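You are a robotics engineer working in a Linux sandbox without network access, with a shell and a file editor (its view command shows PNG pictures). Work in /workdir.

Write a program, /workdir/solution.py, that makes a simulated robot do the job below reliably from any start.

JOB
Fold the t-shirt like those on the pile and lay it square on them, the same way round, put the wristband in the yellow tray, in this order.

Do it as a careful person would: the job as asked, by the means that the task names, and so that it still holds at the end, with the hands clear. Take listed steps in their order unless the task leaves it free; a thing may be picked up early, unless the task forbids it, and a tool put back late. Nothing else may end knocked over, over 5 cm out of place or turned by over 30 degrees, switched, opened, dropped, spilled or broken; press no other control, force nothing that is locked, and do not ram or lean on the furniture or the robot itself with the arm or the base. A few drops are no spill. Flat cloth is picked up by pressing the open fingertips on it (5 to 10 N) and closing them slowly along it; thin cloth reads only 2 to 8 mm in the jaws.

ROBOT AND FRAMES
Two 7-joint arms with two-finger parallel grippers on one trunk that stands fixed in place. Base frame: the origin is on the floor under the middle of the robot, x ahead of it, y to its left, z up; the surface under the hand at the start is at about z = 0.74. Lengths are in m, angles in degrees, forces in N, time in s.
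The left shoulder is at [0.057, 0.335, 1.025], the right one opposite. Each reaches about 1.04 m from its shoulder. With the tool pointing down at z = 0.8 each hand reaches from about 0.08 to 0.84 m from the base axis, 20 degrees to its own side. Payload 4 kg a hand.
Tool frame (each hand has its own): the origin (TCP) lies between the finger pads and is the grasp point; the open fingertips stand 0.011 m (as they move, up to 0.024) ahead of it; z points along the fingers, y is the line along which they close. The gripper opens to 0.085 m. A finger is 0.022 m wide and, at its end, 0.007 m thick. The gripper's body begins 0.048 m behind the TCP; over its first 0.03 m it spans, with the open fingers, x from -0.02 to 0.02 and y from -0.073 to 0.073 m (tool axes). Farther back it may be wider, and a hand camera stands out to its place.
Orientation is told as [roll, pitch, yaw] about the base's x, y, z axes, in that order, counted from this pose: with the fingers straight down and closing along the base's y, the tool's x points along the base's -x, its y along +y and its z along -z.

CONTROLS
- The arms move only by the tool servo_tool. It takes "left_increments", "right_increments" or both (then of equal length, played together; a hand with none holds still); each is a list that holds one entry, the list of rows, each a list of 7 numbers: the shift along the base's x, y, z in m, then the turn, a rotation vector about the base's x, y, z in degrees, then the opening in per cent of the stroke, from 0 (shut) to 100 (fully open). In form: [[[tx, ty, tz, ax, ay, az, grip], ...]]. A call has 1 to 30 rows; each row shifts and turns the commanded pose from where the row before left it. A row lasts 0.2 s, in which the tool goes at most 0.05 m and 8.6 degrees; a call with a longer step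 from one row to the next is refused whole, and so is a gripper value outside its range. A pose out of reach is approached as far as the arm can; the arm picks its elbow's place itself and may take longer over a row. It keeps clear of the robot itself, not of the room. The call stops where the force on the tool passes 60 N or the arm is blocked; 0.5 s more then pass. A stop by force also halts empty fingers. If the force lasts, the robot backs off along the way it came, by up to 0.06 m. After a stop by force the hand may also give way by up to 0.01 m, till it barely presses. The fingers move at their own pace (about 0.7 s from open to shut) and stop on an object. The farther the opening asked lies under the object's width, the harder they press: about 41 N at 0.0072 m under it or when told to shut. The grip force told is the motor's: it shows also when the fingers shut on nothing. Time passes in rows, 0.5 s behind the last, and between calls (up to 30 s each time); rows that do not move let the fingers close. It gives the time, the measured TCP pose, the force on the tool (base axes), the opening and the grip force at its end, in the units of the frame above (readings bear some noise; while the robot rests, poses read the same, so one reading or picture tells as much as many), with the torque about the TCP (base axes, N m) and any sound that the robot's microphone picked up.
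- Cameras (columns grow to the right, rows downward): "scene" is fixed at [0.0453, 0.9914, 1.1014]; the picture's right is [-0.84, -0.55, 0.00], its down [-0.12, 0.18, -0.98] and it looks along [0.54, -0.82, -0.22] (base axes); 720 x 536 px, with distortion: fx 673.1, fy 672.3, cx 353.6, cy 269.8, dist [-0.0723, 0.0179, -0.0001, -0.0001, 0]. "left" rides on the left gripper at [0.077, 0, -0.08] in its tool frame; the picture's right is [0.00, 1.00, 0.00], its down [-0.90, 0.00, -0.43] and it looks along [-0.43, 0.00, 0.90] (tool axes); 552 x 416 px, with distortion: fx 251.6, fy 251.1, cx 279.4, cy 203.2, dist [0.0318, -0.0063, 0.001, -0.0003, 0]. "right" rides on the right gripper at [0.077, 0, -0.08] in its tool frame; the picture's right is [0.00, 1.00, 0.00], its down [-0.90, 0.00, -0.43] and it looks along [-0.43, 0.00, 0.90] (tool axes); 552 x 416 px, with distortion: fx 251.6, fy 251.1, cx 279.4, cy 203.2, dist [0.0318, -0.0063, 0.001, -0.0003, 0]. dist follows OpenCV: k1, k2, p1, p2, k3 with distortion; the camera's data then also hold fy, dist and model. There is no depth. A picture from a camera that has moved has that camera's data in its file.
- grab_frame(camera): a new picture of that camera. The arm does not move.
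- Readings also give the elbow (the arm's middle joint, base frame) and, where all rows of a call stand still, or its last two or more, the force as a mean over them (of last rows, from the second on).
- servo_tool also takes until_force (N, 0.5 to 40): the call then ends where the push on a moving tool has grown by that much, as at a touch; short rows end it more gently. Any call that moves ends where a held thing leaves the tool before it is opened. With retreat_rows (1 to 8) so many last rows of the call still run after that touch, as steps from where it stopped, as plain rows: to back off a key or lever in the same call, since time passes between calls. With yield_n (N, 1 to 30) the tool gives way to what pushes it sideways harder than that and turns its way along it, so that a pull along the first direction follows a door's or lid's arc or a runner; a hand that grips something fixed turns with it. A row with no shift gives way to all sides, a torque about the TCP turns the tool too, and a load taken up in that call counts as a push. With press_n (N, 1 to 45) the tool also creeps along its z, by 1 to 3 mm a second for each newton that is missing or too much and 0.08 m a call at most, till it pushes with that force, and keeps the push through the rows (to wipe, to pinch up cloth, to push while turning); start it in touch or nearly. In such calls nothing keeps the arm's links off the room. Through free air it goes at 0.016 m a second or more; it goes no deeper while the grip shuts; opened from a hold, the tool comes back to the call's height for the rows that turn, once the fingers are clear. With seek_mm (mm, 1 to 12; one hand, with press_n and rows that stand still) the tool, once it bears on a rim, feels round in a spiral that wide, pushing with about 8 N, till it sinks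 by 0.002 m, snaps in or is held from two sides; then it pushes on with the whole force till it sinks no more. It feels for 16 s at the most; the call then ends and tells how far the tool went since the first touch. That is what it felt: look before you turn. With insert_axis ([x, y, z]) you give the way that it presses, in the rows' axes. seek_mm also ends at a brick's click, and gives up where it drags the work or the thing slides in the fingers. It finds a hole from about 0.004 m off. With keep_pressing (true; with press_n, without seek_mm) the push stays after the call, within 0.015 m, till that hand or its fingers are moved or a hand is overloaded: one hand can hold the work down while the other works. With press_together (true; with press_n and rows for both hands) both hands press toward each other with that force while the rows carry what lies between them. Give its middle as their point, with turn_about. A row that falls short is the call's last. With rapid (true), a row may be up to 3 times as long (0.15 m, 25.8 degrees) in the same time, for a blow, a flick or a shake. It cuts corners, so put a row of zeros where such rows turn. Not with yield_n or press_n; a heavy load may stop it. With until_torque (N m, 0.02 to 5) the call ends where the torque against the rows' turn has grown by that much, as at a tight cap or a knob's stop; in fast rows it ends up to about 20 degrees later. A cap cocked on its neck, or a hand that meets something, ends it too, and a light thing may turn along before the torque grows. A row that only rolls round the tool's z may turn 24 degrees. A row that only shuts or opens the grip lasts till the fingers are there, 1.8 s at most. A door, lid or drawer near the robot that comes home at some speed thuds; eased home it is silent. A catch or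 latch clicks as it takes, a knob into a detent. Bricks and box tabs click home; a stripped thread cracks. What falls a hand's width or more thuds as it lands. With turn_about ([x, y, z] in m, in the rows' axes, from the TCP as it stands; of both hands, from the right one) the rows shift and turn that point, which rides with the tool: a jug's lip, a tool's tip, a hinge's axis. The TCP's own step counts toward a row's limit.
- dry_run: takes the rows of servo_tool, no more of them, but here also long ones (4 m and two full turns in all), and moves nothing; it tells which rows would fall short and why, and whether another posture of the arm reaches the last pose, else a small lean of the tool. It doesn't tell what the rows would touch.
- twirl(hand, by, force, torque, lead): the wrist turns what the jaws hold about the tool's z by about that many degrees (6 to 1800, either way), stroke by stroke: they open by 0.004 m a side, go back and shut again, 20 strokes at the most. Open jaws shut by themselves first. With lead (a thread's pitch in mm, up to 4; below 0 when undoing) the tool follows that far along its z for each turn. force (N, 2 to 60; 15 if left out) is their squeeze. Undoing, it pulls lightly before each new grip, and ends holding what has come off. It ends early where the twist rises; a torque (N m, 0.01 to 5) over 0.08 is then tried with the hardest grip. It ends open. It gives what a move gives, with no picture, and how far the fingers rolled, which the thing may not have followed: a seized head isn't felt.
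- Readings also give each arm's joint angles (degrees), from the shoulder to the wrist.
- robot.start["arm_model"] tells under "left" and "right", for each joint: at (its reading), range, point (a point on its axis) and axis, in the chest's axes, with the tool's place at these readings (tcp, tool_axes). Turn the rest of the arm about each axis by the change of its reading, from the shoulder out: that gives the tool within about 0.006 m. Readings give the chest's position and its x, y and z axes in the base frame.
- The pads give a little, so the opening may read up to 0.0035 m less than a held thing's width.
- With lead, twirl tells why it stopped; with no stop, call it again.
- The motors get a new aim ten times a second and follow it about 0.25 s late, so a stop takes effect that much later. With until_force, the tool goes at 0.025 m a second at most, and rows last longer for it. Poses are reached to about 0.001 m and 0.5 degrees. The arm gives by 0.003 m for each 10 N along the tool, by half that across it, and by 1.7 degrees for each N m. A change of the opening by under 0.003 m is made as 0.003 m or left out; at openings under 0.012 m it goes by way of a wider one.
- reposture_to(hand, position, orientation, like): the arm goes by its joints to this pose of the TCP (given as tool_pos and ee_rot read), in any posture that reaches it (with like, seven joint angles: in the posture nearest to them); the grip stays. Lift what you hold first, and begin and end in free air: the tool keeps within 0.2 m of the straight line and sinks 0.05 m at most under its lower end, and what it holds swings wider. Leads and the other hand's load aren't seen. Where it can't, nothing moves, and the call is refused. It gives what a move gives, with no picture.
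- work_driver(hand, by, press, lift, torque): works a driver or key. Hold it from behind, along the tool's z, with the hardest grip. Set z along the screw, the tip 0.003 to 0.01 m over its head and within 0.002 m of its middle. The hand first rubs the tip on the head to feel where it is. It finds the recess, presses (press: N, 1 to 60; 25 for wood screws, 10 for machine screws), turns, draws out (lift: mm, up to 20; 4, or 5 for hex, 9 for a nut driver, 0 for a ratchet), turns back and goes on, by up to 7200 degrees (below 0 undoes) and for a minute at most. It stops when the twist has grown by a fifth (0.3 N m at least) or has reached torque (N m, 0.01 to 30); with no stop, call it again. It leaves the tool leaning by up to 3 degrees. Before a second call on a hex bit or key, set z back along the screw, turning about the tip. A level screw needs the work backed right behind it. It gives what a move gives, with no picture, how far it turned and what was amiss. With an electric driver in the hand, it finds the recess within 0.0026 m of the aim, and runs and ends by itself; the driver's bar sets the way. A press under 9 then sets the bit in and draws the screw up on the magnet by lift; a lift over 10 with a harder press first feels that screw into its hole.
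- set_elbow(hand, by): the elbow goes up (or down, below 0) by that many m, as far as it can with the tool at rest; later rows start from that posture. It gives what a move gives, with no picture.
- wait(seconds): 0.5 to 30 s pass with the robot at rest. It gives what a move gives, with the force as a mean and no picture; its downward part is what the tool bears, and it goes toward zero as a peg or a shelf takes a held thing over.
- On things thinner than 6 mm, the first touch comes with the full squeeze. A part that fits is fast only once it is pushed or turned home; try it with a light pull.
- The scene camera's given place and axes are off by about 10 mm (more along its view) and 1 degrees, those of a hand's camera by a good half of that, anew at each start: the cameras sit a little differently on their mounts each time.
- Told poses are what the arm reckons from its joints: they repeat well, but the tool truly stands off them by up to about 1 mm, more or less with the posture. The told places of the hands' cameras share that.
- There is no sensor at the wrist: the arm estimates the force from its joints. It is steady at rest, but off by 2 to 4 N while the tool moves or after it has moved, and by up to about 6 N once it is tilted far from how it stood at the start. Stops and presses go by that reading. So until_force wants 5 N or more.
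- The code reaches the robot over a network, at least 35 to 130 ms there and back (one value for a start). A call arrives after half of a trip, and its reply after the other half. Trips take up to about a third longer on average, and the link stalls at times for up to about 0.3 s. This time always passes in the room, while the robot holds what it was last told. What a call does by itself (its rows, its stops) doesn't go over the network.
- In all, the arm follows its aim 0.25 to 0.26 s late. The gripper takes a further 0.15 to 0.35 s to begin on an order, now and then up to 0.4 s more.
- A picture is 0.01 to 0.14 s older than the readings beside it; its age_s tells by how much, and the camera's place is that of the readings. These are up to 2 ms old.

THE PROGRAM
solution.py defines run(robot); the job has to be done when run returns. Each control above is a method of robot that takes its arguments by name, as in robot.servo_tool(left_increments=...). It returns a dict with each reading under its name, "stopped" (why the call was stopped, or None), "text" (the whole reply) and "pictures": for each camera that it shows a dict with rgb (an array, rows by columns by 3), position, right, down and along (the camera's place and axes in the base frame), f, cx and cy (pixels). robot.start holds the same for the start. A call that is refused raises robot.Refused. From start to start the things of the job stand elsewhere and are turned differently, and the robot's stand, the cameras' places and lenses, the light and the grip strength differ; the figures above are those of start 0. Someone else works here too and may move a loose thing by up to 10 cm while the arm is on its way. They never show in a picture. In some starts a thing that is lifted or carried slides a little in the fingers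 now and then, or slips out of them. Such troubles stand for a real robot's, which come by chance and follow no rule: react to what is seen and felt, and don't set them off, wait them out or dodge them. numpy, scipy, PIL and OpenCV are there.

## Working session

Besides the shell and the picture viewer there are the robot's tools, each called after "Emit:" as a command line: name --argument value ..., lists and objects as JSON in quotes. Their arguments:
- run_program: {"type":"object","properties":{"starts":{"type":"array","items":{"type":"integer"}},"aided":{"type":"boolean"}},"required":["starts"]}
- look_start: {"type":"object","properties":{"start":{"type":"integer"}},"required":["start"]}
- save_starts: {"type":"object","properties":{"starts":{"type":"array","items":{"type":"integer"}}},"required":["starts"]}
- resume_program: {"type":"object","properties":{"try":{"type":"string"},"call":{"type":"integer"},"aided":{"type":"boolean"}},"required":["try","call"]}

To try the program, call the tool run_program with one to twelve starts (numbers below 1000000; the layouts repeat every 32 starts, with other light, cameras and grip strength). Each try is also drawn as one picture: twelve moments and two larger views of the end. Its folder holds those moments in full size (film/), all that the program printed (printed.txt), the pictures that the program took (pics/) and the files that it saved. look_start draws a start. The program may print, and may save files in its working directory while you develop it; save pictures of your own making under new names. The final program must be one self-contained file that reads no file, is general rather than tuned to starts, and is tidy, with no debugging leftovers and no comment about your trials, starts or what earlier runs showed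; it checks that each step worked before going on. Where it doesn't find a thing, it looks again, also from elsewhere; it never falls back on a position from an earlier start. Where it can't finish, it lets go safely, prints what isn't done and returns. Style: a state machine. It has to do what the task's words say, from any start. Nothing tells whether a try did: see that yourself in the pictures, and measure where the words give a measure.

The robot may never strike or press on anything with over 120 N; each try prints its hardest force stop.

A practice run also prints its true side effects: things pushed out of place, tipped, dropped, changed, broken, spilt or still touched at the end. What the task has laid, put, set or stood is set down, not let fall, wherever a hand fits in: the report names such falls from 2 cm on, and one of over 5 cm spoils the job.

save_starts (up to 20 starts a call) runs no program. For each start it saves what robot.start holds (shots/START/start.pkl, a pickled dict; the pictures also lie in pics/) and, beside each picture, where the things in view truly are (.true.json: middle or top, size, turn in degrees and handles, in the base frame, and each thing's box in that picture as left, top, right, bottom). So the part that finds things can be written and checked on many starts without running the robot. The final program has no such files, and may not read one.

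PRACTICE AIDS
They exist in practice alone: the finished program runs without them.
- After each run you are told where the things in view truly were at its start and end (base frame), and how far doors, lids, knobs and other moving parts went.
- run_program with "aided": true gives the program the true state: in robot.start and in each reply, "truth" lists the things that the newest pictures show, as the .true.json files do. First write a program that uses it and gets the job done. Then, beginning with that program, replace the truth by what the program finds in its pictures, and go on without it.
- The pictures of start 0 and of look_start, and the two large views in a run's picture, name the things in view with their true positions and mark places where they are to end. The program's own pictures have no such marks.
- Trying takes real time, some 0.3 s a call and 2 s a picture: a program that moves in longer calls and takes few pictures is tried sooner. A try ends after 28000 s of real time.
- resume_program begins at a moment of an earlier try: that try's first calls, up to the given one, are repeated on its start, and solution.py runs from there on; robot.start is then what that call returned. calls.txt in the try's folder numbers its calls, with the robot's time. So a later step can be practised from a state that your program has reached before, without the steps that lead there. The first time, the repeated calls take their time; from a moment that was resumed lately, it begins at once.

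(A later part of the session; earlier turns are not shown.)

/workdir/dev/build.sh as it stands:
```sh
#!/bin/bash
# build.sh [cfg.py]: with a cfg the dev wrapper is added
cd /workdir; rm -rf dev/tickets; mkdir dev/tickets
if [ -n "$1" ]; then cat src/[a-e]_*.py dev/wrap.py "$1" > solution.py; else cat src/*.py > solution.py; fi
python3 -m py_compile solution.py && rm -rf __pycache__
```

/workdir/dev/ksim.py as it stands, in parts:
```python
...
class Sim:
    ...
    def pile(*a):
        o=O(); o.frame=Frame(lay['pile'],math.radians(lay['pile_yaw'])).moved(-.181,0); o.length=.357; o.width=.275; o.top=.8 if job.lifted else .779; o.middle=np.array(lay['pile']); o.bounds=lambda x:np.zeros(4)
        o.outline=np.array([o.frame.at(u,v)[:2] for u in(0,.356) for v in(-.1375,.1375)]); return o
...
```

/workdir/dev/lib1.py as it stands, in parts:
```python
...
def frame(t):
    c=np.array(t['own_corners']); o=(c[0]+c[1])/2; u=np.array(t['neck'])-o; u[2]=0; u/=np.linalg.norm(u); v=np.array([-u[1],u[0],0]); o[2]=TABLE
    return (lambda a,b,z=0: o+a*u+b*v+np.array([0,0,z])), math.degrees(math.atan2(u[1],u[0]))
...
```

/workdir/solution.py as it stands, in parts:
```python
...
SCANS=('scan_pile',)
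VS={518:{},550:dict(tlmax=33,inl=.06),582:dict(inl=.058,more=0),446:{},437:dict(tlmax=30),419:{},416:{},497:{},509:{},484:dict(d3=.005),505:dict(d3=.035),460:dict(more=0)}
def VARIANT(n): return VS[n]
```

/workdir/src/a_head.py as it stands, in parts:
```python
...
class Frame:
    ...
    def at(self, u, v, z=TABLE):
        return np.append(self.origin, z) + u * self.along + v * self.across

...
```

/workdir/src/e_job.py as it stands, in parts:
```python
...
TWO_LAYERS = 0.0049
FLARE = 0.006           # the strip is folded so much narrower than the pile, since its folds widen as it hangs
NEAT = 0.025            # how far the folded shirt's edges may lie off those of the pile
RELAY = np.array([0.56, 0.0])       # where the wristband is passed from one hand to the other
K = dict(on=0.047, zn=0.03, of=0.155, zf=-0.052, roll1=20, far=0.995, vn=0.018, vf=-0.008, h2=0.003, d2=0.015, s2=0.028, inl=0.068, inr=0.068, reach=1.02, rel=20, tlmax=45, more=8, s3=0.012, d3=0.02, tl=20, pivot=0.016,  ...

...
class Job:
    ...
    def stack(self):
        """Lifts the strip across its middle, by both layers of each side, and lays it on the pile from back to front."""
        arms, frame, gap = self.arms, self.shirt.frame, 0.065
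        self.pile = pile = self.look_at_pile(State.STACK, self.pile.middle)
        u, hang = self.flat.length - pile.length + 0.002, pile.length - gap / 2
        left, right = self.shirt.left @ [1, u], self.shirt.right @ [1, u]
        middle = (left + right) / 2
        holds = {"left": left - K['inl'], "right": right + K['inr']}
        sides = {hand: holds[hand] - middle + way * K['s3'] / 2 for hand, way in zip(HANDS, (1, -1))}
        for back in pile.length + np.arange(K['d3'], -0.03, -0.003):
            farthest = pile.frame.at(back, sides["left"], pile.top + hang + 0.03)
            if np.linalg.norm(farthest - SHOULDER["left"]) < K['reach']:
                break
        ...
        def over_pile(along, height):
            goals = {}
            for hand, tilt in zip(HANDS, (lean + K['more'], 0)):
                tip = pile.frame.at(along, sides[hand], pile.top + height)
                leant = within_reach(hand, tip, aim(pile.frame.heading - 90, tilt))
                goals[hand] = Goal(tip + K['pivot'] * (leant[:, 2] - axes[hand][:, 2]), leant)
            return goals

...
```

```bash
cd /workdir; cat src/b_sight.py src/d_arms.py
```

```text
# ---------------------------------------------------------------------------------------------- sight

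FINGERS = np.array([(240, 225), (322, 225), (345, 275), (385, 275), (552, 392), (552, 416), (0, 416), (0, 377),
                    (160, 275), (215, 275)], np.int32)      # where the shut gripper hides the picture
BLUE_LEVEL = 0.125
BARE_LEVEL = 0.7
CELL = 0.002


class View:
    """One picture of a hand camera, as maps of how blue, yellow, red and light it is."""

    def __init__(self, hand, picture, shut=True):
        self.hand = hand
        self.picture = picture
        rgb = cv2.GaussianBlur(picture["rgb"].astype(np.float32), (0, 0), 0.7)
        self.free = cv2.fillPoly(np.ones(rgb.shape[:2], np.uint8), [FINGERS] if shut else [], 0).astype(bool)
        pixels = rgb[self.free] + 2
        pale = pixels[np.ptp(np.log(pixels), axis=1) < 0.3]
        white = np.full(3, 200.0, np.float32)
        if len(pale) > 2000:
            white = np.median(pale[pale.sum(1) >= np.percentile(pale.sum(1), 60)], axis=0)
        red, green, blue = np.moveaxis(rgb / white, 2, 0)
        self.maps = {"blue": (blue - red) / (blue + red + 0.03),
                     "yellow": (np.minimum(red, green) - blue) / (green + blue + 0.1),
                     "red": (red - np.maximum(green, blue) - np.maximum(green - blue, 0) / 2) / (red + green + 0.1),
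                     "light": (red + green + blue) / 3}
        self.matrix = np.array([[picture["f"], 0, picture["cx"]], [0, picture["fy"], picture["cy"]], [0, 0, 1]])

    def pose(self, mount):
        """The camera's place and axes, set right by its mount's shift and turn."""
        axes = np.column_stack([self.picture[name] for name in ("right", "down", "along")])
        return self.picture["position"] + axes @ mount[:3], axes @ Rotation.from_rotvec(mount[3:]).as_matrix()

    def project(self, points, mount):
        place, axes = self.pose(mount)
        seen = (points - place) @ axes
        depth = np.maximum(seen[..., 2], 1e-3)
        x, y = seen[..., 0] / depth, seen[..., 1] / depth
        k1, k2, p1, p2, k3 = self.picture["dist"]
        r2 = x * x + y * y
        gain = 1 + r2 * (k1 + r2 * (k2 + r2 * k3))
        column = self.matrix[0, 0] * (x * gain + 2 * p1 * x * y + p2 * (r2 + 2 * x * x)) + self.matrix[0, 2]
        row = self.matrix[1, 1] * (y * gain + p1 * (r2 + 2 * y * y) + 2 * p2 * x * y) + self.matrix[1, 2]
        return np.where(r2 < 2.2, column, -9).astype(np.float32), np.where(r2 < 2.2, row, -9).astype(np.float32)

    def rays(self, pixels):
        flat = cv2.undistortPoints(pixels.reshape(-1, 1, 2).astype(float), self.matrix, np.array(self.picture["dist"]))
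        return np.column_stack([flat.reshape(-1, 2), np.ones(len(pixels))])

    def ground(self, rays, mount, height):
        place, axes = self.pose(mount)
        along = rays @ axes.T
        return place[:2] + along[:, :2] * ((height - place[2]) / np.minimum(along[:, 2], -0.05))[:, None]

    def cloth_edges(self):
        """Rays through edges between cloth and bare table, and through points a step farther along them."""
        blue = self.maps["blue"]
        outlines, _ = cv2.findContours((blue > BLUE_LEVEL).astype(np.uint8), cv2.RETR_LIST, cv2.CHAIN_APPROX_NONE)
        pixels = np.vstack([np.zeros((0, 2), int)] + [line[::3, 0] for line in outlines if len(line) > 100])
        inner = cv2.erode(self.free.astype(np.uint8), np.ones((13, 13)), borderValue=0).astype(bool)
        pixels = pixels[inner[pixels[:, 1], pixels[:, 0]]].astype(float)

        def sample(image, at):
            return ndimage.map_coordinates(image, at.T[::-1], order=1)

        slope = np.column_stack([sample(ndimage.gaussian_filter(blue, 2, order=order), pixels)
                                 for order in ((0, 1), (1, 0))])
        outward = -slope / (np.linalg.norm(slope, axis=1, keepdims=True) + 1e-9)
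        for _ in range(4):
            pixels = pixels + outward * np.clip((sample(blue, pixels) - BLUE_LEVEL) / 0.12, -0.7, 0.7)[:, None]
        bare = sample(self.maps["light"], pixels + 4 * outward) > BARE_LEVEL
        along = outward[bare] @ np.array([[0, 1], [-1, 0]])
        return self.rays(pixels[bare]), self.rays(pixels[bare] + along)


class TopView:
    """Several views laid together on a level plane; rows run along x and columns along y."""

    def __init__(self, views, mounts, height=CLOTH):
        xs, ys = np.arange(0.1, 1.1, CELL), np.arange(-0.95, 0.95, CELL)
        self.xy = np.stack(np.meshgrid(xs, ys, indexing="ij"), -1)
        points = np.dstack([self.xy, np.full(self.xy.shape[:2], height)])
        total = np.full(self.xy.shape[:2], 1e-9)
        self.maps = {name: np.zeros_like(total) for name in views[0].maps}
        for view in views:
            columns, rows = view.project(points, mounts[view.hand])
            place, _ = view.pose(mounts[view.hand])
            margin = cv2.distanceTransform(np.pad(view.free, 1).astype(np.uint8), cv2.DIST_L2, 3)[1:-1, 1:-1]
            weight = cv2.remap(np.clip((margin - 2) / 12, 0, 1), columns, rows, cv2.INTER_LINEAR)
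            weight = weight * ((place[2] - height) / np.linalg.norm(points - place, axis=2)) ** 16
            total += weight
            for name, image in view.maps.items():
                self.maps[name] += weight * cv2.remap(image, columns, rows, cv2.INTER_LINEAR)
        self.seen = total > 1e-6
        self.maps = {name: image / total for name, image in self.maps.items()}

    def patches(self, mask, least_area):
        """The connected parts of a mask, with their holes filled, largest first."""
        mask = ndimage.binary_opening(ndimage.binary_fill_holes(mask), iterations=1)
        labels, count = ndimage.label(mask)
        areas = np.bincount(labels.ravel(), minlength=count + 1)[1:] * CELL ** 2
        return [labels == index + 1 for index in np.argsort(-areas) if areas[index] >= least_area]

    def cloths(self, where=True):
        blue = ndimage.binary_opening((self.maps["blue"] > BLUE_LEVEL) & where, iterations=1)
        return self.patches(blue, 0.04)

    def whole(self, mask):
        """Whether all round a patch was in view."""
        rim = ndimage.binary_dilation(mask, iterations=3) & ~mask
        return self.seen[rim].mean() > 0.99


def calibrate(views, shirt_points):
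    """How each camera sits on its mount: the shift and turn that lay the flat shirt's edges in all views together."""
    spread = np.tile([0.006] * 3 + [math.radians(0.6)] * 3, 2)
    shirt = cKDTree(shirt_points[::7])

    def mounts(guess):
        return dict(zip(HANDS, (guess * spread).reshape(2, 6)))

    def laid(guess, which):
        return [view.ground(rays[which], mounts(guess)[view.hand], CLOTH) for view, rays in zip(views, edges)]

    edges = []
    for view in views:
        rays = view.cloth_edges()
        near = shirt.query(view.ground(rays[0], np.zeros(6), CLOTH))[0] < 0.025
        edges.append([part[near] for part in rays])
    guess = np.zeros(12)
    for reach in (0.035, 0.02, 0.01, 0.006):
        points = laid(guess, 0)
        ways = np.vstack(laid(guess, 1)) - np.vstack(points)
        ways /= np.linalg.norm(ways, axis=1, keepdims=True)
        owner = np.concatenate([np.full(len(part), index) for index, part in enumerate(points)])
        points = np.vstack(points)
        pairs = []
        for index in np.unique(owner):
            own, others = np.flatnonzero(owner == index), np.flatnonzero(owner != index)
            pairs.append(np.column_stack([others, own[cKDTree(points[own]).query(points[others])[1]]]))
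        first, second = np.vstack(pairs).T
        gap = points[first] - points[second]
        match = ((np.linalg.norm(gap, axis=1) < reach) & ((ways[first] * ways[second]).sum(1) > 0.95)
                 & (np.abs((gap * ways[second]).sum(1)) < 0.006))
        first, second = first[match], second[match]
        if len(first) < 200:
            raise Setback("too little of the shirt's outline is in view")
        across = ways[second] @ np.array([[0, 1], [-1, 0]])

        def misfit(trial):
            places = np.vstack(laid(trial, 0))
            return np.concatenate([((places[first] - places[second]) * across).sum(1), trial * 0.003])

        guess = least_squares(misfit, guess, loss="soft_l1", f_scale=reach / 5).x
    return mounts(guess)


# ---------------------------------------------------------------------------------------------- arms

REST = {"left": np.array([0.5, 0.25, 1.1]), "right": np.array([0.5, -0.25, 1.1])}
ELBOW_UP = (-3, 20, -20, 69, 7, 92, -16)        # joint angles at rest
ELBOW_OUT = (-28, 37, -80, 68, 37, 102, -41)    # the right arm at rest, leaving room for the left one under it


def aim(azimuth, tilt=0.0):
    """Tool axes with the camera on the side of the azimuth and the fingers leaning that way (degrees)."""
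    return Rotation.from_euler("ZY", [azimuth, -tilt], degrees=True).as_matrix() @ np.diag([1.0, -1.0, -1.0])


def turned(axes, about, degrees):
    return Rotation.from_rotvec(unit(about) * degrees, degrees=True).as_matrix() @ axes


def shortfall(opening):
    """By how much the fingertips stand back, at this opening, from where they are when shut."""
    return 0.0571 - math.sqrt(0.0571 ** 2 - (opening / 2 - 0.0046) ** 2)


def within_reach(hand, tip, axes):
    """The axes leant by the least that leaves the wrist neither too near to the shoulder nor too far from it."""
    distance = np.linalg.norm(tip - SHOULDER[hand])
    outward = (tip - SHOULDER[hand]) / distance
    angle = math.acos(np.clip(outward @ axes[:, 2], -1, 1))
    least, most = (math.acos(np.clip((distance ** 2 + WRIST ** 2 - span ** 2) / (2 * distance * WRIST), -1, 1))
                   for span in SPAN)
    change = np.clip(angle, least, most) - angle
    return turned(axes, np.cross(outward, axes[:, 2]), math.degrees(change)) if change else axes


def upright(hand, tip, azimuth, wanted=0):
    """Tool axes at this azimuth, with the tilt nearest to the wanted one that the arm reaches and has room for."""
    inward = 1 if hand == "right" else -1
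    for tilt in sorted(range(-40, 66), key=lambda value: abs(value - wanted)):
        wrist = tip - WRIST * aim(azimuth, tilt)[:, 2]
        crowds_other_arm = inward * wrist[1] > 0.15 and wrist[0] < 0.45
        if 0.29 <= np.linalg.norm(wrist - SHOULDER[hand]) <= 0.705 and not crowds_other_arm:
            return aim(azimuth, tilt)
    return aim(azimuth, 55)


def azimuth_of(hand, point):
    """The direction from the hand's shoulder to a point."""
    return math.degrees(math.atan2(point[1] - SHOULDER[hand][1], point[0] - SHOULDER[hand][0]))


def lean_for(hand, tip):
    """How far the fingers have to lean away from the shoulder to reach a point."""
    return math.degrees(math.asin(upright(hand, tip, azimuth_of(hand, tip))[2, 0]))


class Goal:
    """Where a hand's fingertips go, how it is turned and how far it opens; what is left out stays as it is."""

    def __init__(self, tip=None, axes=None, opening=None):
        self.tip = None if tip is None else np.array(tip, float)
        self.axes = axes
        self.opening = opening

    def after(self, before):
        return Goal(*(old if new is None else new for new, old in zip(vars(self).values(), vars(before).values())))


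class Arms:
    """Moves the fingertips along straight lines between goals."""

    def __init__(self, robot):
        self.robot = robot
        self.reading = dict(robot.start)
        self.now = {hand: self.measured(hand) for hand in HANDS}

    def measured(self, hand):
        axes = Rotation.from_euler("xyz", self.reading[hand + "_ee_rot"], degrees=True).as_matrix()
        axes = axes @ np.diag([-1.0, 1.0, -1.0])
        return Goal(self.reading[hand + "_tool_pos"] + TIP * axes[:, 2], axes, self.opening(hand))

    def opening(self, hand):
        return self.reading[hand + "_opening"]

    def load(self, hand):
        return np.linalg.norm(self.reading[hand + "_force"])

    def tip(self, hand):
        return self.now[hand].tip.copy()

    def axes(self, hand):
        return self.now[hand].axes

    def holds(self, hand):
        return self.opening(hand) > self.now[hand].opening + 0.001 and self.reading[hand + "_finger_force"] > 1.5

    def take_stock(self, hands):
        """Goes on from where the hands truly are."""
        for hand in hands:
            here = self.measured(hand)
            self.now[hand] = Goal(here.tip, here.axes, self.now[hand].opening)

    @staticmethod
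    def row(before, after):
        shift = (after.tip - TIP * after.axes[:, 2]) - (before.tip - TIP * before.axes[:, 2])
        turn = Rotation.from_matrix(after.axes @ before.axes.T).as_rotvec(degrees=True)
        return [float(value) for value in (*shift, *turn, np.clip(100 * after.opening / STROKE, 0, 100))]

    def steps(self, start, goals, stride):
        """The poses of both hands, row by row, from a start to the next goals."""
        ends = {hand: goals[hand].after(start[hand]) for hand in HANDS if hand in goals}
        longest = max(np.linalg.norm(end.tip - start[hand].tip) for hand, end in ends.items())
        for count in range(max(goals.get("rows", 1), math.ceil(longest / stride - 1e-6)), 120):
            poses = [start]
            for part in np.arange(1, count + 1) / count:
                pose = dict(start)
                for hand, end in ends.items():
                    begin = start[hand]
                    tip = begin.tip + part * (end.tip - begin.tip)
                    turn = Rotation.from_matrix(end.axes @ begin.axes.T).as_rotvec()
                    axes = within_reach(hand, tip, Rotation.from_rotvec(part * turn).as_matrix() @ begin.axes)
                    pose[hand] = Goal(tip, axes, begin.opening + part * (end.opening - begin.opening))
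                poses.append(pose)
            rows = np.array([self.row(a[hand], b[hand]) for a, b in zip(poses, poses[1:]) for hand in ends])
            if np.linalg.norm(rows[:, :3], axis=1).max() < 0.0495 and np.linalg.norm(rows[:, 3:6], axis=1).max() < 8.5:
                return poses[1:]
        raise Setback("a move cannot be planned")

    def move(self, *waypoints, stride=0.045, per_call=30, slack=0.012, **options):
        """Goes through waypoints, each a dict of a goal for each hand that moves and perhaps a least row count."""
        poses = [self.now]
        for goals in waypoints:
            poses += self.steps(poses[-1], goals, stride)
        hands = [hand for hand in HANDS if any(hand in goals for goals in waypoints)]
        calls = math.ceil((len(poses) - 1) / per_call)
        for batch in np.array_split(np.arange(1, len(poses)), calls):
            rows = {hand + "_increments": [[self.row(poses[i - 1][hand], poses[i][hand]) for i in batch]]
                    for hand in hands}
            reply = self.robot.servo_tool(**rows, **options)
            self.reading.update(reply)
            self.now = dict(poses[batch[-1]])
            astray = max(np.linalg.norm(self.measured(hand).tip - self.tip(hand)) for hand in hands)
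            if reply["stopped"] or astray > min(slack, 0.012):
                self.take_stock(hands)
            if reply["stopped"]:
                lagging = "blocked" in reply["stopped"] and max(self.load(hand) for hand in hands) < 12
                raise (OutOfReach if lagging else Setback)("a move was stopped: " + reply["stopped"])
            if astray > slack:
                raise OutOfReach("a move fell short")

    def feel(self, hand, tip, force):
        """Goes slowly toward a point, but only until the hand touches something."""
        with contextlib.suppress(Setback):
            self.move({hand: Goal(tip)}, stride=0.005, slack=0.004, until_force=force)

    def rise(self, height):
        low = [hand for hand in HANDS if self.tip(hand)[2] < height - 0.02]
        if low:
            self.move({hand: Goal(np.append(self.tip(hand)[:2], height)) for hand in low})

    def regroup(self, **postures):
        """Takes the hands to their resting places and the arms into known postures, which leave room for a move."""
        goals = {hand: Goal(REST[hand], aim(0), 0.0) for hand in postures}
        self.rise(0.9)
        joints = {hand: self.reading[hand + "_joint angles"] for hand in postures}
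        if all(angles[5] > 0 and abs(angles[6]) < 110 for angles in joints.values()):
            with contextlib.suppress(OutOfReach):
                self.move(goals)
        for hand, posture in postures.items():
            if np.abs(np.subtract(self.reading[hand + "_joint angles"], posture)).max() > 15:
                self.reading.update(self.robot.reposture_to(hand=hand, position=(REST[hand] + TIP * UP).tolist(),
                                                            orientation=[0, 0, 180], like=list(posture)))
                self.take_stock([hand])
        self.move(goals)

    def release(self):
        """Sets down gently whatever the hands hold, lets go of it and rises."""
        self.reading.update(self.robot.wait(seconds=0.5))
        self.take_stock(HANDS)
        holders = [hand for hand in HANDS if self.holds(hand)]
        if holders:
            with contextlib.suppress(Setback):
                self.move({hand: Goal(np.minimum(self.tip(hand), [np.inf, np.inf, 0.85])) for hand in holders},
                          per_call=13)
            for hand in holders:
                self.feel(hand, np.append(self.tip(hand)[:2], TABLE + 0.004), 6)
        shut = [hand for hand in HANDS if hand in holders or self.opening(hand) < 0.01 and self.tip(hand)[2] < 0.85]
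        if shut:
            self.move({"rows": 3, **{hand: Goal(opening=self.opening(hand) + 0.025) for hand in shut}})
        self.rise(0.9)


class Pinch:
    """Open fingertips pressed on cloth on either side of a point; the hand slides so far while they shut."""

    def __init__(self, point, axes, gap, depth, slide=(0.0, 0.0, 0.0)):
        self.point = point + UP * (0.008 * abs(axes[2, 0]) - depth)
        self.axes = axes
        self.gap = gap
        self.slide = np.array(slide)

    def above(self, height, shut=False):
        return Goal(self.point + height * UP, self.axes, 0.0 if shut else self.gap)

    def stage(self, asked, reached):
        """Asks the fingers to shut by a part of the gap, and keeps their pressure at the part they have reached."""
        tip = self.point + asked * self.slide + shortfall(self.gap * (1 - reached)) * self.axes[:, 2]
        return Goal(tip, opening=self.gap * (1 - asked))
```

```bash
cd /workdir; cat src/c_measure.py; cat dev/wrap.py; cat dev/met.py
```

```text
# ---------------------------------------------------------------------------------------------- measuring

def outline_of(top, mask):
    return top.xy[ndimage.binary_dilation(mask) & ~mask]


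def edge_line(points, start, end, side):
    """The line v = offset + slope * u along the left (side 1) or right (side -1) edge of an outline."""
    places = []
    for u in np.arange(start, end, 0.01):
        cut = points[np.abs(points[:, 0] - u) < 0.004, 1]
        if len(cut):
            places.append((u, side * np.max(side * cut)))
    if len(places) < 8:
        raise Setback("an edge of the cloth is missing in the picture")
    u, v = np.array(places).T
    return least_squares(lambda line: line[0] + line[1] * u - v, [np.median(v), 0], loss="cauchy", f_scale=0.003).x


def centred(frame, outline, start, end):
    """The frame turned and shifted onto the middle line between an outline's two sides, and their distance."""
    for _ in range(2):
        left, right = (edge_line(frame.local(outline), start, end, side) for side in (1, -1))
        offset, slope = (left + right) / 2
        frame = frame.moved(0, offset, math.atan(slope))
    return frame, (left - right) @ [1, (start + end) / 2]


def near_end(points, half_width):
    """Where an outline ends toward the robot, over its middle part."""
    cuts = [points[np.abs(points[:, 1] - v) < 0.005, 0] for v in np.linspace(-half_width, half_width, 15)]
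    return float(np.median([cut.min() for cut in cuts if len(cut)]))


def emblem_in(top, mask):
    """The middle of the yellow print on a shirt's front, or None."""
    prints = top.patches(mask & (top.maps["yellow"] > 0.15), 0.0012)
    return top.xy[prints[0]].mean(0) if prints else None


def band_in(top):
    """The red wristband, or None."""
    red = top.maps["red"] > 0.11
    for patch in top.patches(ndimage.binary_dilation(red, iterations=8), 0.003):
        band = Footprint(top.xy[patch & red])
        if 0.036 < band.size[1] < 0.1:
            return band
    return None


def tray_in(top, in_part=False):
    """The yellow tray, or None."""
    for patch in top.patches(top.maps["yellow"] > 0.15, 0.004):
        tray = Footprint(top.xy[patch])
        if tray.size[1] < 0.21 and (in_part or (tray.size > [0.095, 0.135]).all() and top.whole(patch)):
            return tray
    return None


class Footprint:
    """The least rectangle round a thing; its frame starts in the middle and heads along the short side."""

    def __init__(self, points):
        middle, sides, angle = cv2.minAreaRect(points.astype(np.float32))
        heading = angle if sides[0] < sides[1] else angle + 90
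        self.frame = Frame(middle, math.radians((heading + 90) % 180 - 90))
        self.middle = self.frame.origin
        self.size = np.sort(sides)

    def nearest_side(self, point):
        """How far inside the nearest side a point lies, and the way out across that side."""
        local = self.frame.local(point)
        inside = self.size / 2 - np.abs(local)
        side = inside.argmin()
        return inside[side], math.copysign(1, local[side]) * (self.frame.along, self.frame.across)[side]


class FlatShirt:
    """The shirt as it lies spread out; its frame starts in the middle of the hem."""

    def __init__(self, top, mask, length):
        if not top.whole(mask):
            raise Setback("a part of the shirt is out of view")
        if emblem_in(top, mask) is not None:
            raise Setback("the shirt does not lie face down")
        outline = outline_of(top, mask)
        start = Frame((outline[:, 0].max() - length, np.median(outline[:, 1])), 0.0)
        frame, self.width = centred(start, outline, 0.1, 0.36)
        self.frame = frame.moved(frame.local(outline)[:, 0].max() - length, 0)
        self.length = length
        self.mask = mask
        points = self.frame.local(outline)
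        upper = points[points[:, 0] > length / 2]
        self.cuff = -upper[:, 1].min()
        if abs(upper[:, 1].max() - self.cuff) > 0.05 or self.cuff < 0.6 * self.width:
            raise Setback("the shirt is not spread out")
        self.sleeve_edge = edge_line(upper[:, ::-1] * [-1, 1], self.width / 2 - 0.02, self.cuff - 0.02, 1)


class TurnedShirt:
    """The shirt face up with the side toward the pile folded under, and perhaps the other side too."""

    def __init__(self, top, mask, flat):
        if not top.whole(mask):
            raise Setback("a part of the shirt is out of view")
        self.mask = mask
        self.outline = outline_of(top, mask)
        frame = Frame(emblem_in(top, mask), 0.0)
        for _ in range(2):
            left, right = (edge_line(frame.local(self.outline), -0.4, -0.14, side) for side in (1, -1))
            self.narrow = (left - right) @ [1, -0.27] < 0.68 * flat.width
            middle = (left + right) / 2 if self.narrow else left - [flat.width / 2, 0]
            frame = frame.moved(0, 0, math.atan2(-(middle @ [1, -0.36]), 0.36))
        points = frame.local(self.outline)
        self.frame = frame.moved(points[np.abs(points[:, 1]) < 0.11, 0].max() - flat.length, 0)
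        points = self.frame.local(self.outline)
        self.hem = near_end(points, 0.1)
        self.left = edge_line(points, 0.08, 0.62 if self.narrow else 0.38, 1)
        self.right = edge_line(points, 0.08, 0.62, -1)


class Pile:
    """The folded shirts, from two views; their frame starts in the middle of the fold and heads for the collar."""

    def __init__(self, views, mounts, near):
        self.top = self.height(views, mounts, near)
        top = TopView(views[:1], mounts, self.top - 0.004)
        mask = self.find(top, near)
        if not top.whole(mask):
            raise Setback("a part of the pile is out of view")
        self.outline = outline_of(top, mask)
        start = Frame((np.percentile(self.outline[:, 0], 2), np.median(self.outline[:, 1])), 0.0)
        frame, self.width = centred(start, self.outline, 0.04, 0.28)
        self.frame = frame.moved(near_end(frame.local(self.outline), 0.35 * self.width), 0)
        self.length = self.frame.local(self.outline)[:, 0].max()
        self.middle = self.frame.at(self.length / 2, 0)[:2]

    @staticmethod
    def find(top, near):
        for mask in top.cloths():
            if np.linalg.norm(top.xy[mask].mean(0) - near) < 0.15:
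                return mask
        raise Setback("the pile is not in view")

    def height(self, views, mounts, near):
        """The height at which the two lines of sight to the top shirt's emblem meet."""
        level = TABLE + 0.05
        spots, slopes = [], []
        for view in views:
            top = TopView([view], mounts, level)
            emblem = emblem_in(top, self.find(top, near))
            if emblem is None:
                raise Setback("no shirt's front shows on top of the pile")
            camera, _ = view.pose(mounts[view.hand])
            spots.append(emblem)
            slopes.append((camera[:2] - emblem) / (camera[2] - level))
        spread = slopes[0] - slopes[1]
        return level + (spots[1] - spots[0]) @ spread / (spread @ spread)

    def covers(self, points, margin):
        return np.all(np.abs(self.frame.local(points) - [self.length / 2, 0])
                      < np.array([self.length, self.width]) / 2 + margin, axis=-1)

    def bounds(self, outline):
        """How far an outline reaches to the front, right, back and left in this pile's frame."""
        points = self.frame.local(outline)
        return np.concatenate([points.min(0), points.max(0)])




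import os, pickle, time, traceback
def start_no(): return int(os.getcwd().split('start')[-1].split('_')[0])
def freeze(o):
    if type(o).__name__ in('Frame','FlatShirt','Pile','TurnedShirt','Footprint'): return ('__obj__',type(o).__name__,{k:freeze(v) for k,v in vars(o).items()})
    return o
def thaw(o):
    if isinstance(o,tuple) and len(o)==3 and isinstance(o[0],str) and o[0]=='__obj__':
        x=object.__new__(globals()[o[1]]); vars(x).update({k:thaw(v) for k,v in o[2].items()}); return x
    return o
class Spy:
    """logs calls"""
    def __init__(s,robot):
        s.r=robot; s.Refused=robot.Refused; s.log=[]; s.f=open('trace.txt','w'); s.t0=time.time(); s.start=robot.start
        s.log.append(('start',s.start)); s.tag=''; s.calls=0
    def say(s,*a): print(*a,file=s.f,flush=True)
    def __getattr__(s,name):
        def call(**kw):
            r=dict(getattr(s.r,name)(**kw)); s.calls+=1
            if name=='servo_tool' and SNAP and all(0.001<r[h+'_opening']<0.015 for h in HANDS):
                r['snaps']={c:s.r.grab_frame(camera=c)['pictures'][c] for c in SNAP}; s.calls+=len(SNAP)
            r['calls']=s.calls
            s.log.append((s.tag,r))
            if name in('servo_tool','reposture_to'):
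                n=len([v for k,v in kw.items() if 'incr' in k][0][0]) if name=='servo_tool' else -1
                s.say('#%d/%d %s n=%d t=%.1f wall=%.0f'%(len(s.log)-1,s.calls,s.tag,n,r.get('time_s',-1),time.time()-s.t0),r.get('stopped') or '',' | '.join(l for l in r['text'].split('\n') if ':' not in l[:34] and 'joints allow' not in l))
                for h in HANDS:
                    if h+'_increments' in kw or kw.get('hand')==h: s.say('    ',h[0],r[h+'_tool_pos'],'F',r[h+'_force'],'o',r[h+'_opening'],r[h+'_finger_force'],np.round(r.get(h+'_joint angles')).astype(int))
            return r
        return call
    def save(s): pickle.dump(s.log,open('log.pkl','wb'))
class DevJob(Job):
    prev=None
    def step(s,state):
        spy=s.robot; np.set_printoptions(precision=3,suppress=True,linewidth=200)
        spy.tag=tag={State.INSPECT:s.prev,State.CHECK_PILE:'stack'}.get(state) or state.value
        if state in(State.TURN_OVER,State.TUCK_SIDE): s.prev=state.value
        nxt=Job.step(s,state)
        spy.say('==',state.name,'->',nxt.name,'call',spy.calls,'stray %.4f'%getattr(s,'stray',0),'top %.4f'%(s.pile.top if s.pile else 0),'%.4f'%s.stacked.top if hasattr(s,'stacked') else '')
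        def dump(tag): pickle.dump({k:freeze(v) for k,v in vars(s).items() if k not in('robot','arms','setbacks')},open('state_%s.pkl'%tag,'wb'))
        dump(tag); pickle.dump(s.mounts,open('mounts.pkl','wb'))
        scan={State.STACK:'scan_strip',State.TUCK_SIDE:'scan_turned'}.get(nxt) if state is State.INSPECT else 'scan_pile' if state is State.CHECK_PILE else None
        if scan in SCANS: spy.tag=scan; globals()[scan](s); dump(scan)
        return State.DONE if nxt.value==STOP else nxt
def run(robot):
    spy=Spy(robot); V=dict(VARIANT(start_no())); spy.say(V)
    for k,v in V.items():
        if k in globals(): globals()[k]=v
        else: assert k in K,k; K[k]=v
    try: DevJob(spy).work()
    except Exception: spy.say(traceback.format_exc()); print(traceback.format_exc()[-400:])
    finally: spy.save()
def scan(job,c,z,xs):
    for i,dx in enumerate(xs):
        for dy in (-0.11,-0.04,0.03,0.11)[::1-2*(i%2)]:
            job.arms.move({'right':Goal((c[0]+dx,c[1]+dy,z),aim(0,10),0.0)}); r=job.robot.grab_frame(camera='right')
def scan_pile(job): scan(job,job.pile.frame.at(.18,0),1.03,(-0.15,0.02))
def scan_strip(job):
    job.arms.move({'left':Goal((0.5,0.35,1.1))}); scan(job,job.shirt.frame.at(.35,0),1.0,(-0.27,-0.04,0.17))
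    job.arms.regroup(left=ELBOW_UP,right=ELBOW_UP)
def scan_turned(job): scan_strip(job)
SNAP=(); SCANS=(); STOP=None
def VARIANT(n): return {}
"""met.py runs...: outline of the laid shirt from the height map (cached), in the pile's frame"""
import sys,os,pickle; sys.path.insert(0,'/workdir/dev')
src=open('/workdir/dev/hm.py').read().split("if __name__")[0].replace("    im=cv2.applyColorMap","    return U,V,H,cloth,rgb,st\n    im=cv2.applyColorMap").replace("np.arange(0.18,-0.18,-res)","np.arange(0.195,-0.195,-res)"); exec(src)
def maps(run):
    f='/workdir/runs/%s/hm.pkl'%run
    if not os.path.exists(f):
        U,V,H,cloth,rgb,st=hmap(run,'scan_pile'); pickle.dump((U[:,0],V[0],H.astype('f2'),cloth,rgb.astype('u1'),st['pile'][2]['top']),open(f,'wb'))
    return pickle.load(open(f,'rb'))
def metric(run):
    us,vs,H,cloth,rgb,top=maps(run); H=H.astype('f4')-top; U,V=np.meshgrid(us,vs,indexing='ij')
    m=cloth&((H>.009)|(V>.146)|(V<-.149)|(np.abs(V)<.09)); m=ndimage.binary_opening(ndimage.binary_fill_holes(m),iterations=3); l,n=ndimage.label(m); m=l==1+np.argmax(np.bincount(l.ravel())[1:])
    rows=[i for i in range(len(us)) if .025<us[i]<.345 and m[i].sum()>100]; u=us[rows]
    Lf=np.array([vs[m[i]].max() for i in rows]); Rt=np.array([-vs[m[i]].min() for i in rows]); at=lambda x,c:np.median(x[np.abs(u-c)<.02])
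    h=H[ndimage.binary_erosion(m,iterations=10)&(U<.29)&(U>.03)]
    em=(rgb[...,0].astype(int)-rgb[...,2]>40)&(U<.27)&(U>.08)&(np.abs(V)<.09)
    return dict(m=m,L=[at(Lf,c) for c in(.05,.17,.30)],R=[at(Rt,c) for c in(.05,.17,.30)],out=[np.percentile(x,98)-np.median(x) for x in(Lf,Rt)],W=np.percentile(Lf,98)+np.percentile(Rt,98),hump=np.percentile(h,99)-np.median(h),sd=h.std(),ev=V[em].mean(),eu=U[em].mean(),rgb=rgb,H=H)
def setting(run):
    L=pickle.load(open('/workdir/runs/%s/log.pkl'%run,'rb')); o=[r for g,r in L if g=='stack' and all(0.001<r.get(h+'_opening',0)<.015 for h in HANDS)]
    s=pickle.load(open('/workdir/runs/%s/state_stack.pkl'%run,'rb'))['shirt'][2]; f=s['frame'][2]; F=Frame(f['origin'],f['yaw'])
    def z(r,h): return (Rotation.from_euler('xyz',r[h+'_ee_rot'],degrees=True).as_matrix()@np.diag([-1,1,-1]))[:,2]
    lean=lambda r,h:math.degrees(math.atan2(-z(r,h)[1],-z(r,h)[2])); p=[F.local(np.array(o[0][h+'_tool_pos'])+TIP*z(o[0],h)) for h in HANDS]
    back=max(o,key=lambda r:r['right_tool_pos'][0]*(r['right_tool_pos'][2]>1)); tries=sum(1 for g,r in L if g=='stack' and r.get('left_tool_pos',[0,0,1])[2]<.775 and r['right_tool_pos'][2]<.775)
    return dict(inl=s['left']@[1,.35]-p[0][1],inr=p[1][1]-s['right']@[1,.35],w=(s['left']-s['right'])@[1,.35],tl=lean(o[0],'left'),rel=lean(back,'left')-lean(o[0],'left'),tr=lean(back,'right'),ol=o[-1]['left_opening'],orr=o[-1]['right_opening'],n=tries)
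if __name__=='__main__':
    ims=[]
    for run in sys.argv[2:]:
        if not os.path.exists('/workdir/runs/%s/state_scan_pile.pkl'%run) or 'stacked' not in pickle.load(open('/workdir/runs/%s/state_scan_pile.pkl'%run,'rb')): continue
        M=metric(run); S=setting(run); j=lambda v:' '.join('%3.0f'%(1000*x) for x in v); k=run.split('start')[1]
        print('%s L%-2d in %s w %s tl %2.0f%+3.0f tr%+3.0f o %.1f %.1f n%d | L %s R %s | W %s out %s hump %s ev %s'%(k,int(k)%32,j([S['inl'],S['inr']]),j([S['w']]),S['tl'],S['rel'],S['tr'],1000*S['ol'],1000*S['orr'],S['n'],j(M['L']),j(M['R']),j([M['W']]),j(M['out']),j([M['hump']]),j([M['ev']])))
        pic=np.ascontiguousarray(np.clip(M['rgb'][...,::-1]*(120/np.median(M['rgb'][M['m']].mean(1))),0,255).astype('u1')); cv2.drawContours(pic,cv2.findContours(M['m'].astype('u1'),0,1)[0],-1,(0,0,255),1); cv2.putText(pic,k,(4,18),0,.6,(0,0,255),2)
        hm=cv2.applyColorMap(np.clip(M['H']/.05*255,0,255).astype('u1'),cv2.COLORMAP_TURBO); hm[~M['m']]=255; ims.append(np.vstack([pic,hm]) if len(sys.argv)<16 else pic)
    c=6 if len(ims)<13 else 7; ims+=[ims[0]*0]*(-len(ims)%c); cv2.imwrite(sys.argv[1],np.vstack([np.hstack(ims[i:i+c]) for i in range(0,len(ims),c)]))
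```

```bash
cd /workdir; python3 dev/met.py view/met.png $(ls runs | grep ^026) 2>&1 | tail -15
```

```text
416 L0  in  70  69 w 259 tl 37+29 tr +3 o 6.3 6.7 n1 | L 133 141 150 R 129 132 141 | W 293 out  12   9 hump  11 ev   0
419 L3  in  68  69 w 260 tl 43+30 tr +6 o 5.7 6.8 n1 | L 128 133 145 R 128 143 159 | W 307 out  12  19 hump  20 ev  -2
437 L21 in  70  69 w 255 tl 30+45 tr +5 o 5.2 7.0 n1 | L 127 133 142 R 128 124 140 | W 284 out  11  11 hump  16 ev  -4
446 L30 in  70  70 w 252 tl 45+34 tr +5 o 4.8 7.7 n3 | L 123 132 130 R 131 134 131 | W 276 out   8   8 hump  20 ev  -2
460 L12 in  69  69 w 258 tl 21+18 tr -0 o 5.7 6.3 n1 | L 133 142 156 R 131 134 141 | W 300 out  17  11 hump  13 ev   1
484 L4  in  68  69 w 265 tl 20+26 tr -0 o 8.4 8.0 n1 | L 128 132 132 R 129 126 131 | W 276 out   6   9 hump  16 ev  -6
497 L17 in  69  69 w 257 tl 24+29 tr +1 o 8.4 7.6 n1 | L 133 133 151 R 131 134 138 | W 294 out  17   9 hump  13 ev -11
505 L25 in  69  69 w 265 tl 20+21 tr -0 o 6.8 6.4 n1 | L 133 135 150 R 129 134 144 | W 296 out  17  11 hump  10 ev  -1
509 L29 in  69  69 w 264 tl 20+29 tr +1 o 6.9 6.9 n1 | L 132 133 136 R 130 135 143 | W 281 out   3   9 hump  14 ev  -5
518 L6  in  70  68 w 261 tl 45+33 tr +7 o 5.3 6.9 n1 | L 132 133 136 R 129 134 152 | W 293 out   8  20 hump  14 ev -10
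550 L6  in  61  71 w 260 tl 34+44 tr +7 o 6.1 7.2 n1 | L 131 132 138 R 131 139 147 | W 285 out   6   9 hump  12 ev -15
582 L6  in  60  69 w 263 tl 45+32 tr +8 o 6.9 7.1 n1 | L 135 145 165 R 129 134 141 | W 308 out  21   8 hump  13 ev  -4
```

View /workdir/view/met.png

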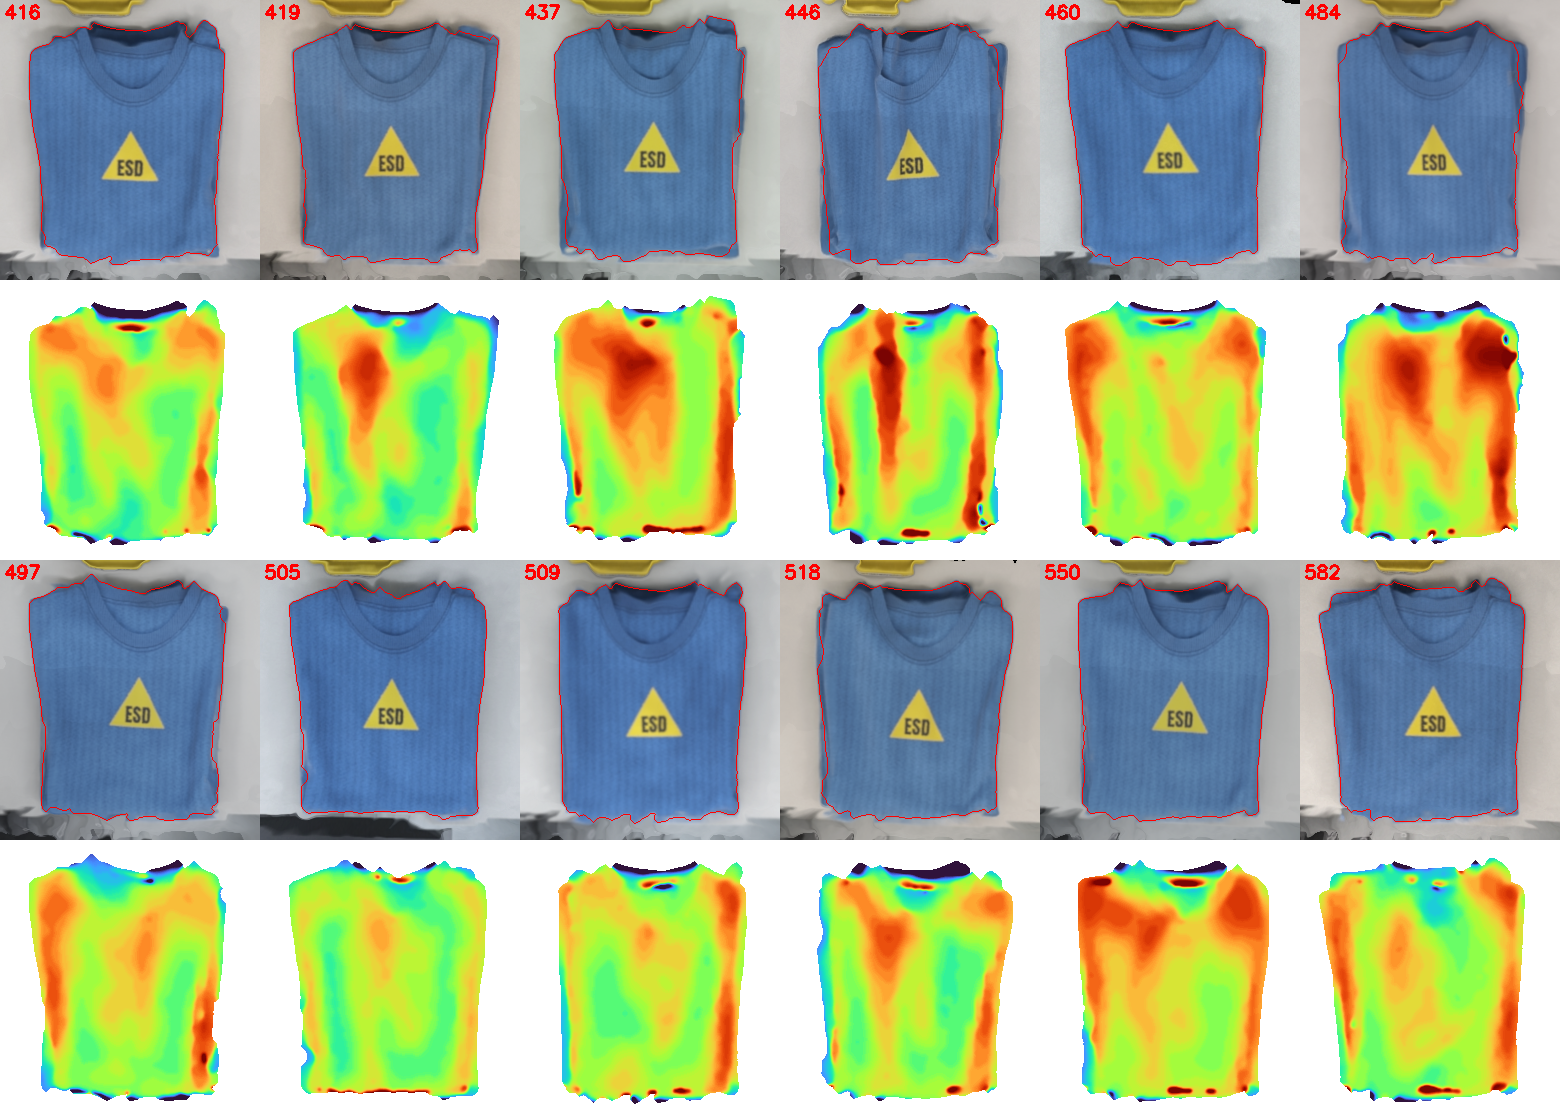

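```bash
cd /workdir; cp -r src dev/old/src026; python3 - <<'E'
p='src/e_job.py'; s=open(p).read()
s=s.replace("hold=0.094)","hold=0.094, longer=0.01, shift=0.004, two=0.0049)")
s=s.replace("inl=0.068, inr=0.068","inl=0.078, inr=0.074").replace("tlmax=45","tlmax=33").replace("e3=0.007","e3=0.002").replace("FLARE = 0.006 ","FLARE = 0.002 ")
s=s.replace("u, hang = self.flat.length - pile.length + 0.002, pile.length - gap / 2","u, hang = self.flat.length - pile.length + 0.002 - K['longer'], pile.length - gap / 2 + K['longer'] / 2")
s=s.replace("tip = pile.frame.at(along, sides[hand], pile.top + height)","tip = pile.frame.at(along, sides[hand] + K['shift'], pile.top + height)")
open(p,'w').write(s)
E
cat > dev/cfg.py <<'E'
SCANS=('scan_pile',)
B=dict(inl=.086,inr=.081)
VS={614:{},638:{},629:B,611:B,608:{},633:B,620:{},625:B,617:{},610:B,621:{},618:B}
def VARIANT(n): return VS[n]
E
dev/build.sh dev/cfg.py; cat dev/kv.py; timeout 500 python3 dev/kv.py 2>&1 | tail -30
```

```text
"""ksim over the variants of the cfg"""
import sys,runpy; sys.path.insert(0,'/workdir/dev'); import ksim
for n in runpy.run_path('/workdir/solution.py')['VS']:
    G=runpy.run_path('/workdir/solution.py'); sim=ksim.run(G,n%32,None,G['VS'][n])
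    print(n,'L%d'%(n%32),' | '.join('%s %.2f %s-%s lim %d%s j6 %d%s'%(t[:4],S['clear'][0],S['clear'][1][0],S['clear'][2][0],*S['lim'],S['j6'],' ERR %.3f'%S['err'] if S['err']>.002 else '') for t,S in sim.stats.items() if t in('stack','band')))
614 L6 stac 0.03 c-w lim 4r6 j6 14 | band 0.15 f-w lim 20r6 j6 43
638 L30 stac 0.03 c-w lim 7r6 j6 14 | band 0.15 f-w lim 20r6 j6 39
629 L21 stac 0.02 c-w lim 6r6 j6 14 | band 0.15 f-w lim 20r6 j6 38
611 L3 stac 0.02 c-w lim 4r6 j6 17 | band 0.15 f-w lim 22r6 j6 38
608 L0 stac 0.03 c-w lim 7r6 j6 11 | band 0.15 f-w lim 21r6 j6 42
633 L25 stac -0.01 c-w lim 7r4 j6 17 | band 0.16 w-w lim 21r6 j6 42
620 L12 stac 0.00 c-w lim 3r6 j6 16 | band 0.15 f-w lim 23r6 j6 38
625 L17 stac 0.00 c-w lim 5r6 j6 18 | band 0.15 f-w lim 22r6 j6 42
617 L9 stac 0.00 c-w lim 4r6 j6 19 | band 0.15 f-w lim 23r6 j6 38
610 L2 stac 0.02 c-w lim 4r6 j6 18 | band 0.15 f-w lim 20r6 j6 20
621 L13 stac 0.03 c-w lim 4r6 j6 10 | band 0.15 f-w lim 22r6 j6 42
618 L10 stac -0.01 c-w lim 7r4 j6 25 | band 0.15 f-w lim 21r6 j6 36
```

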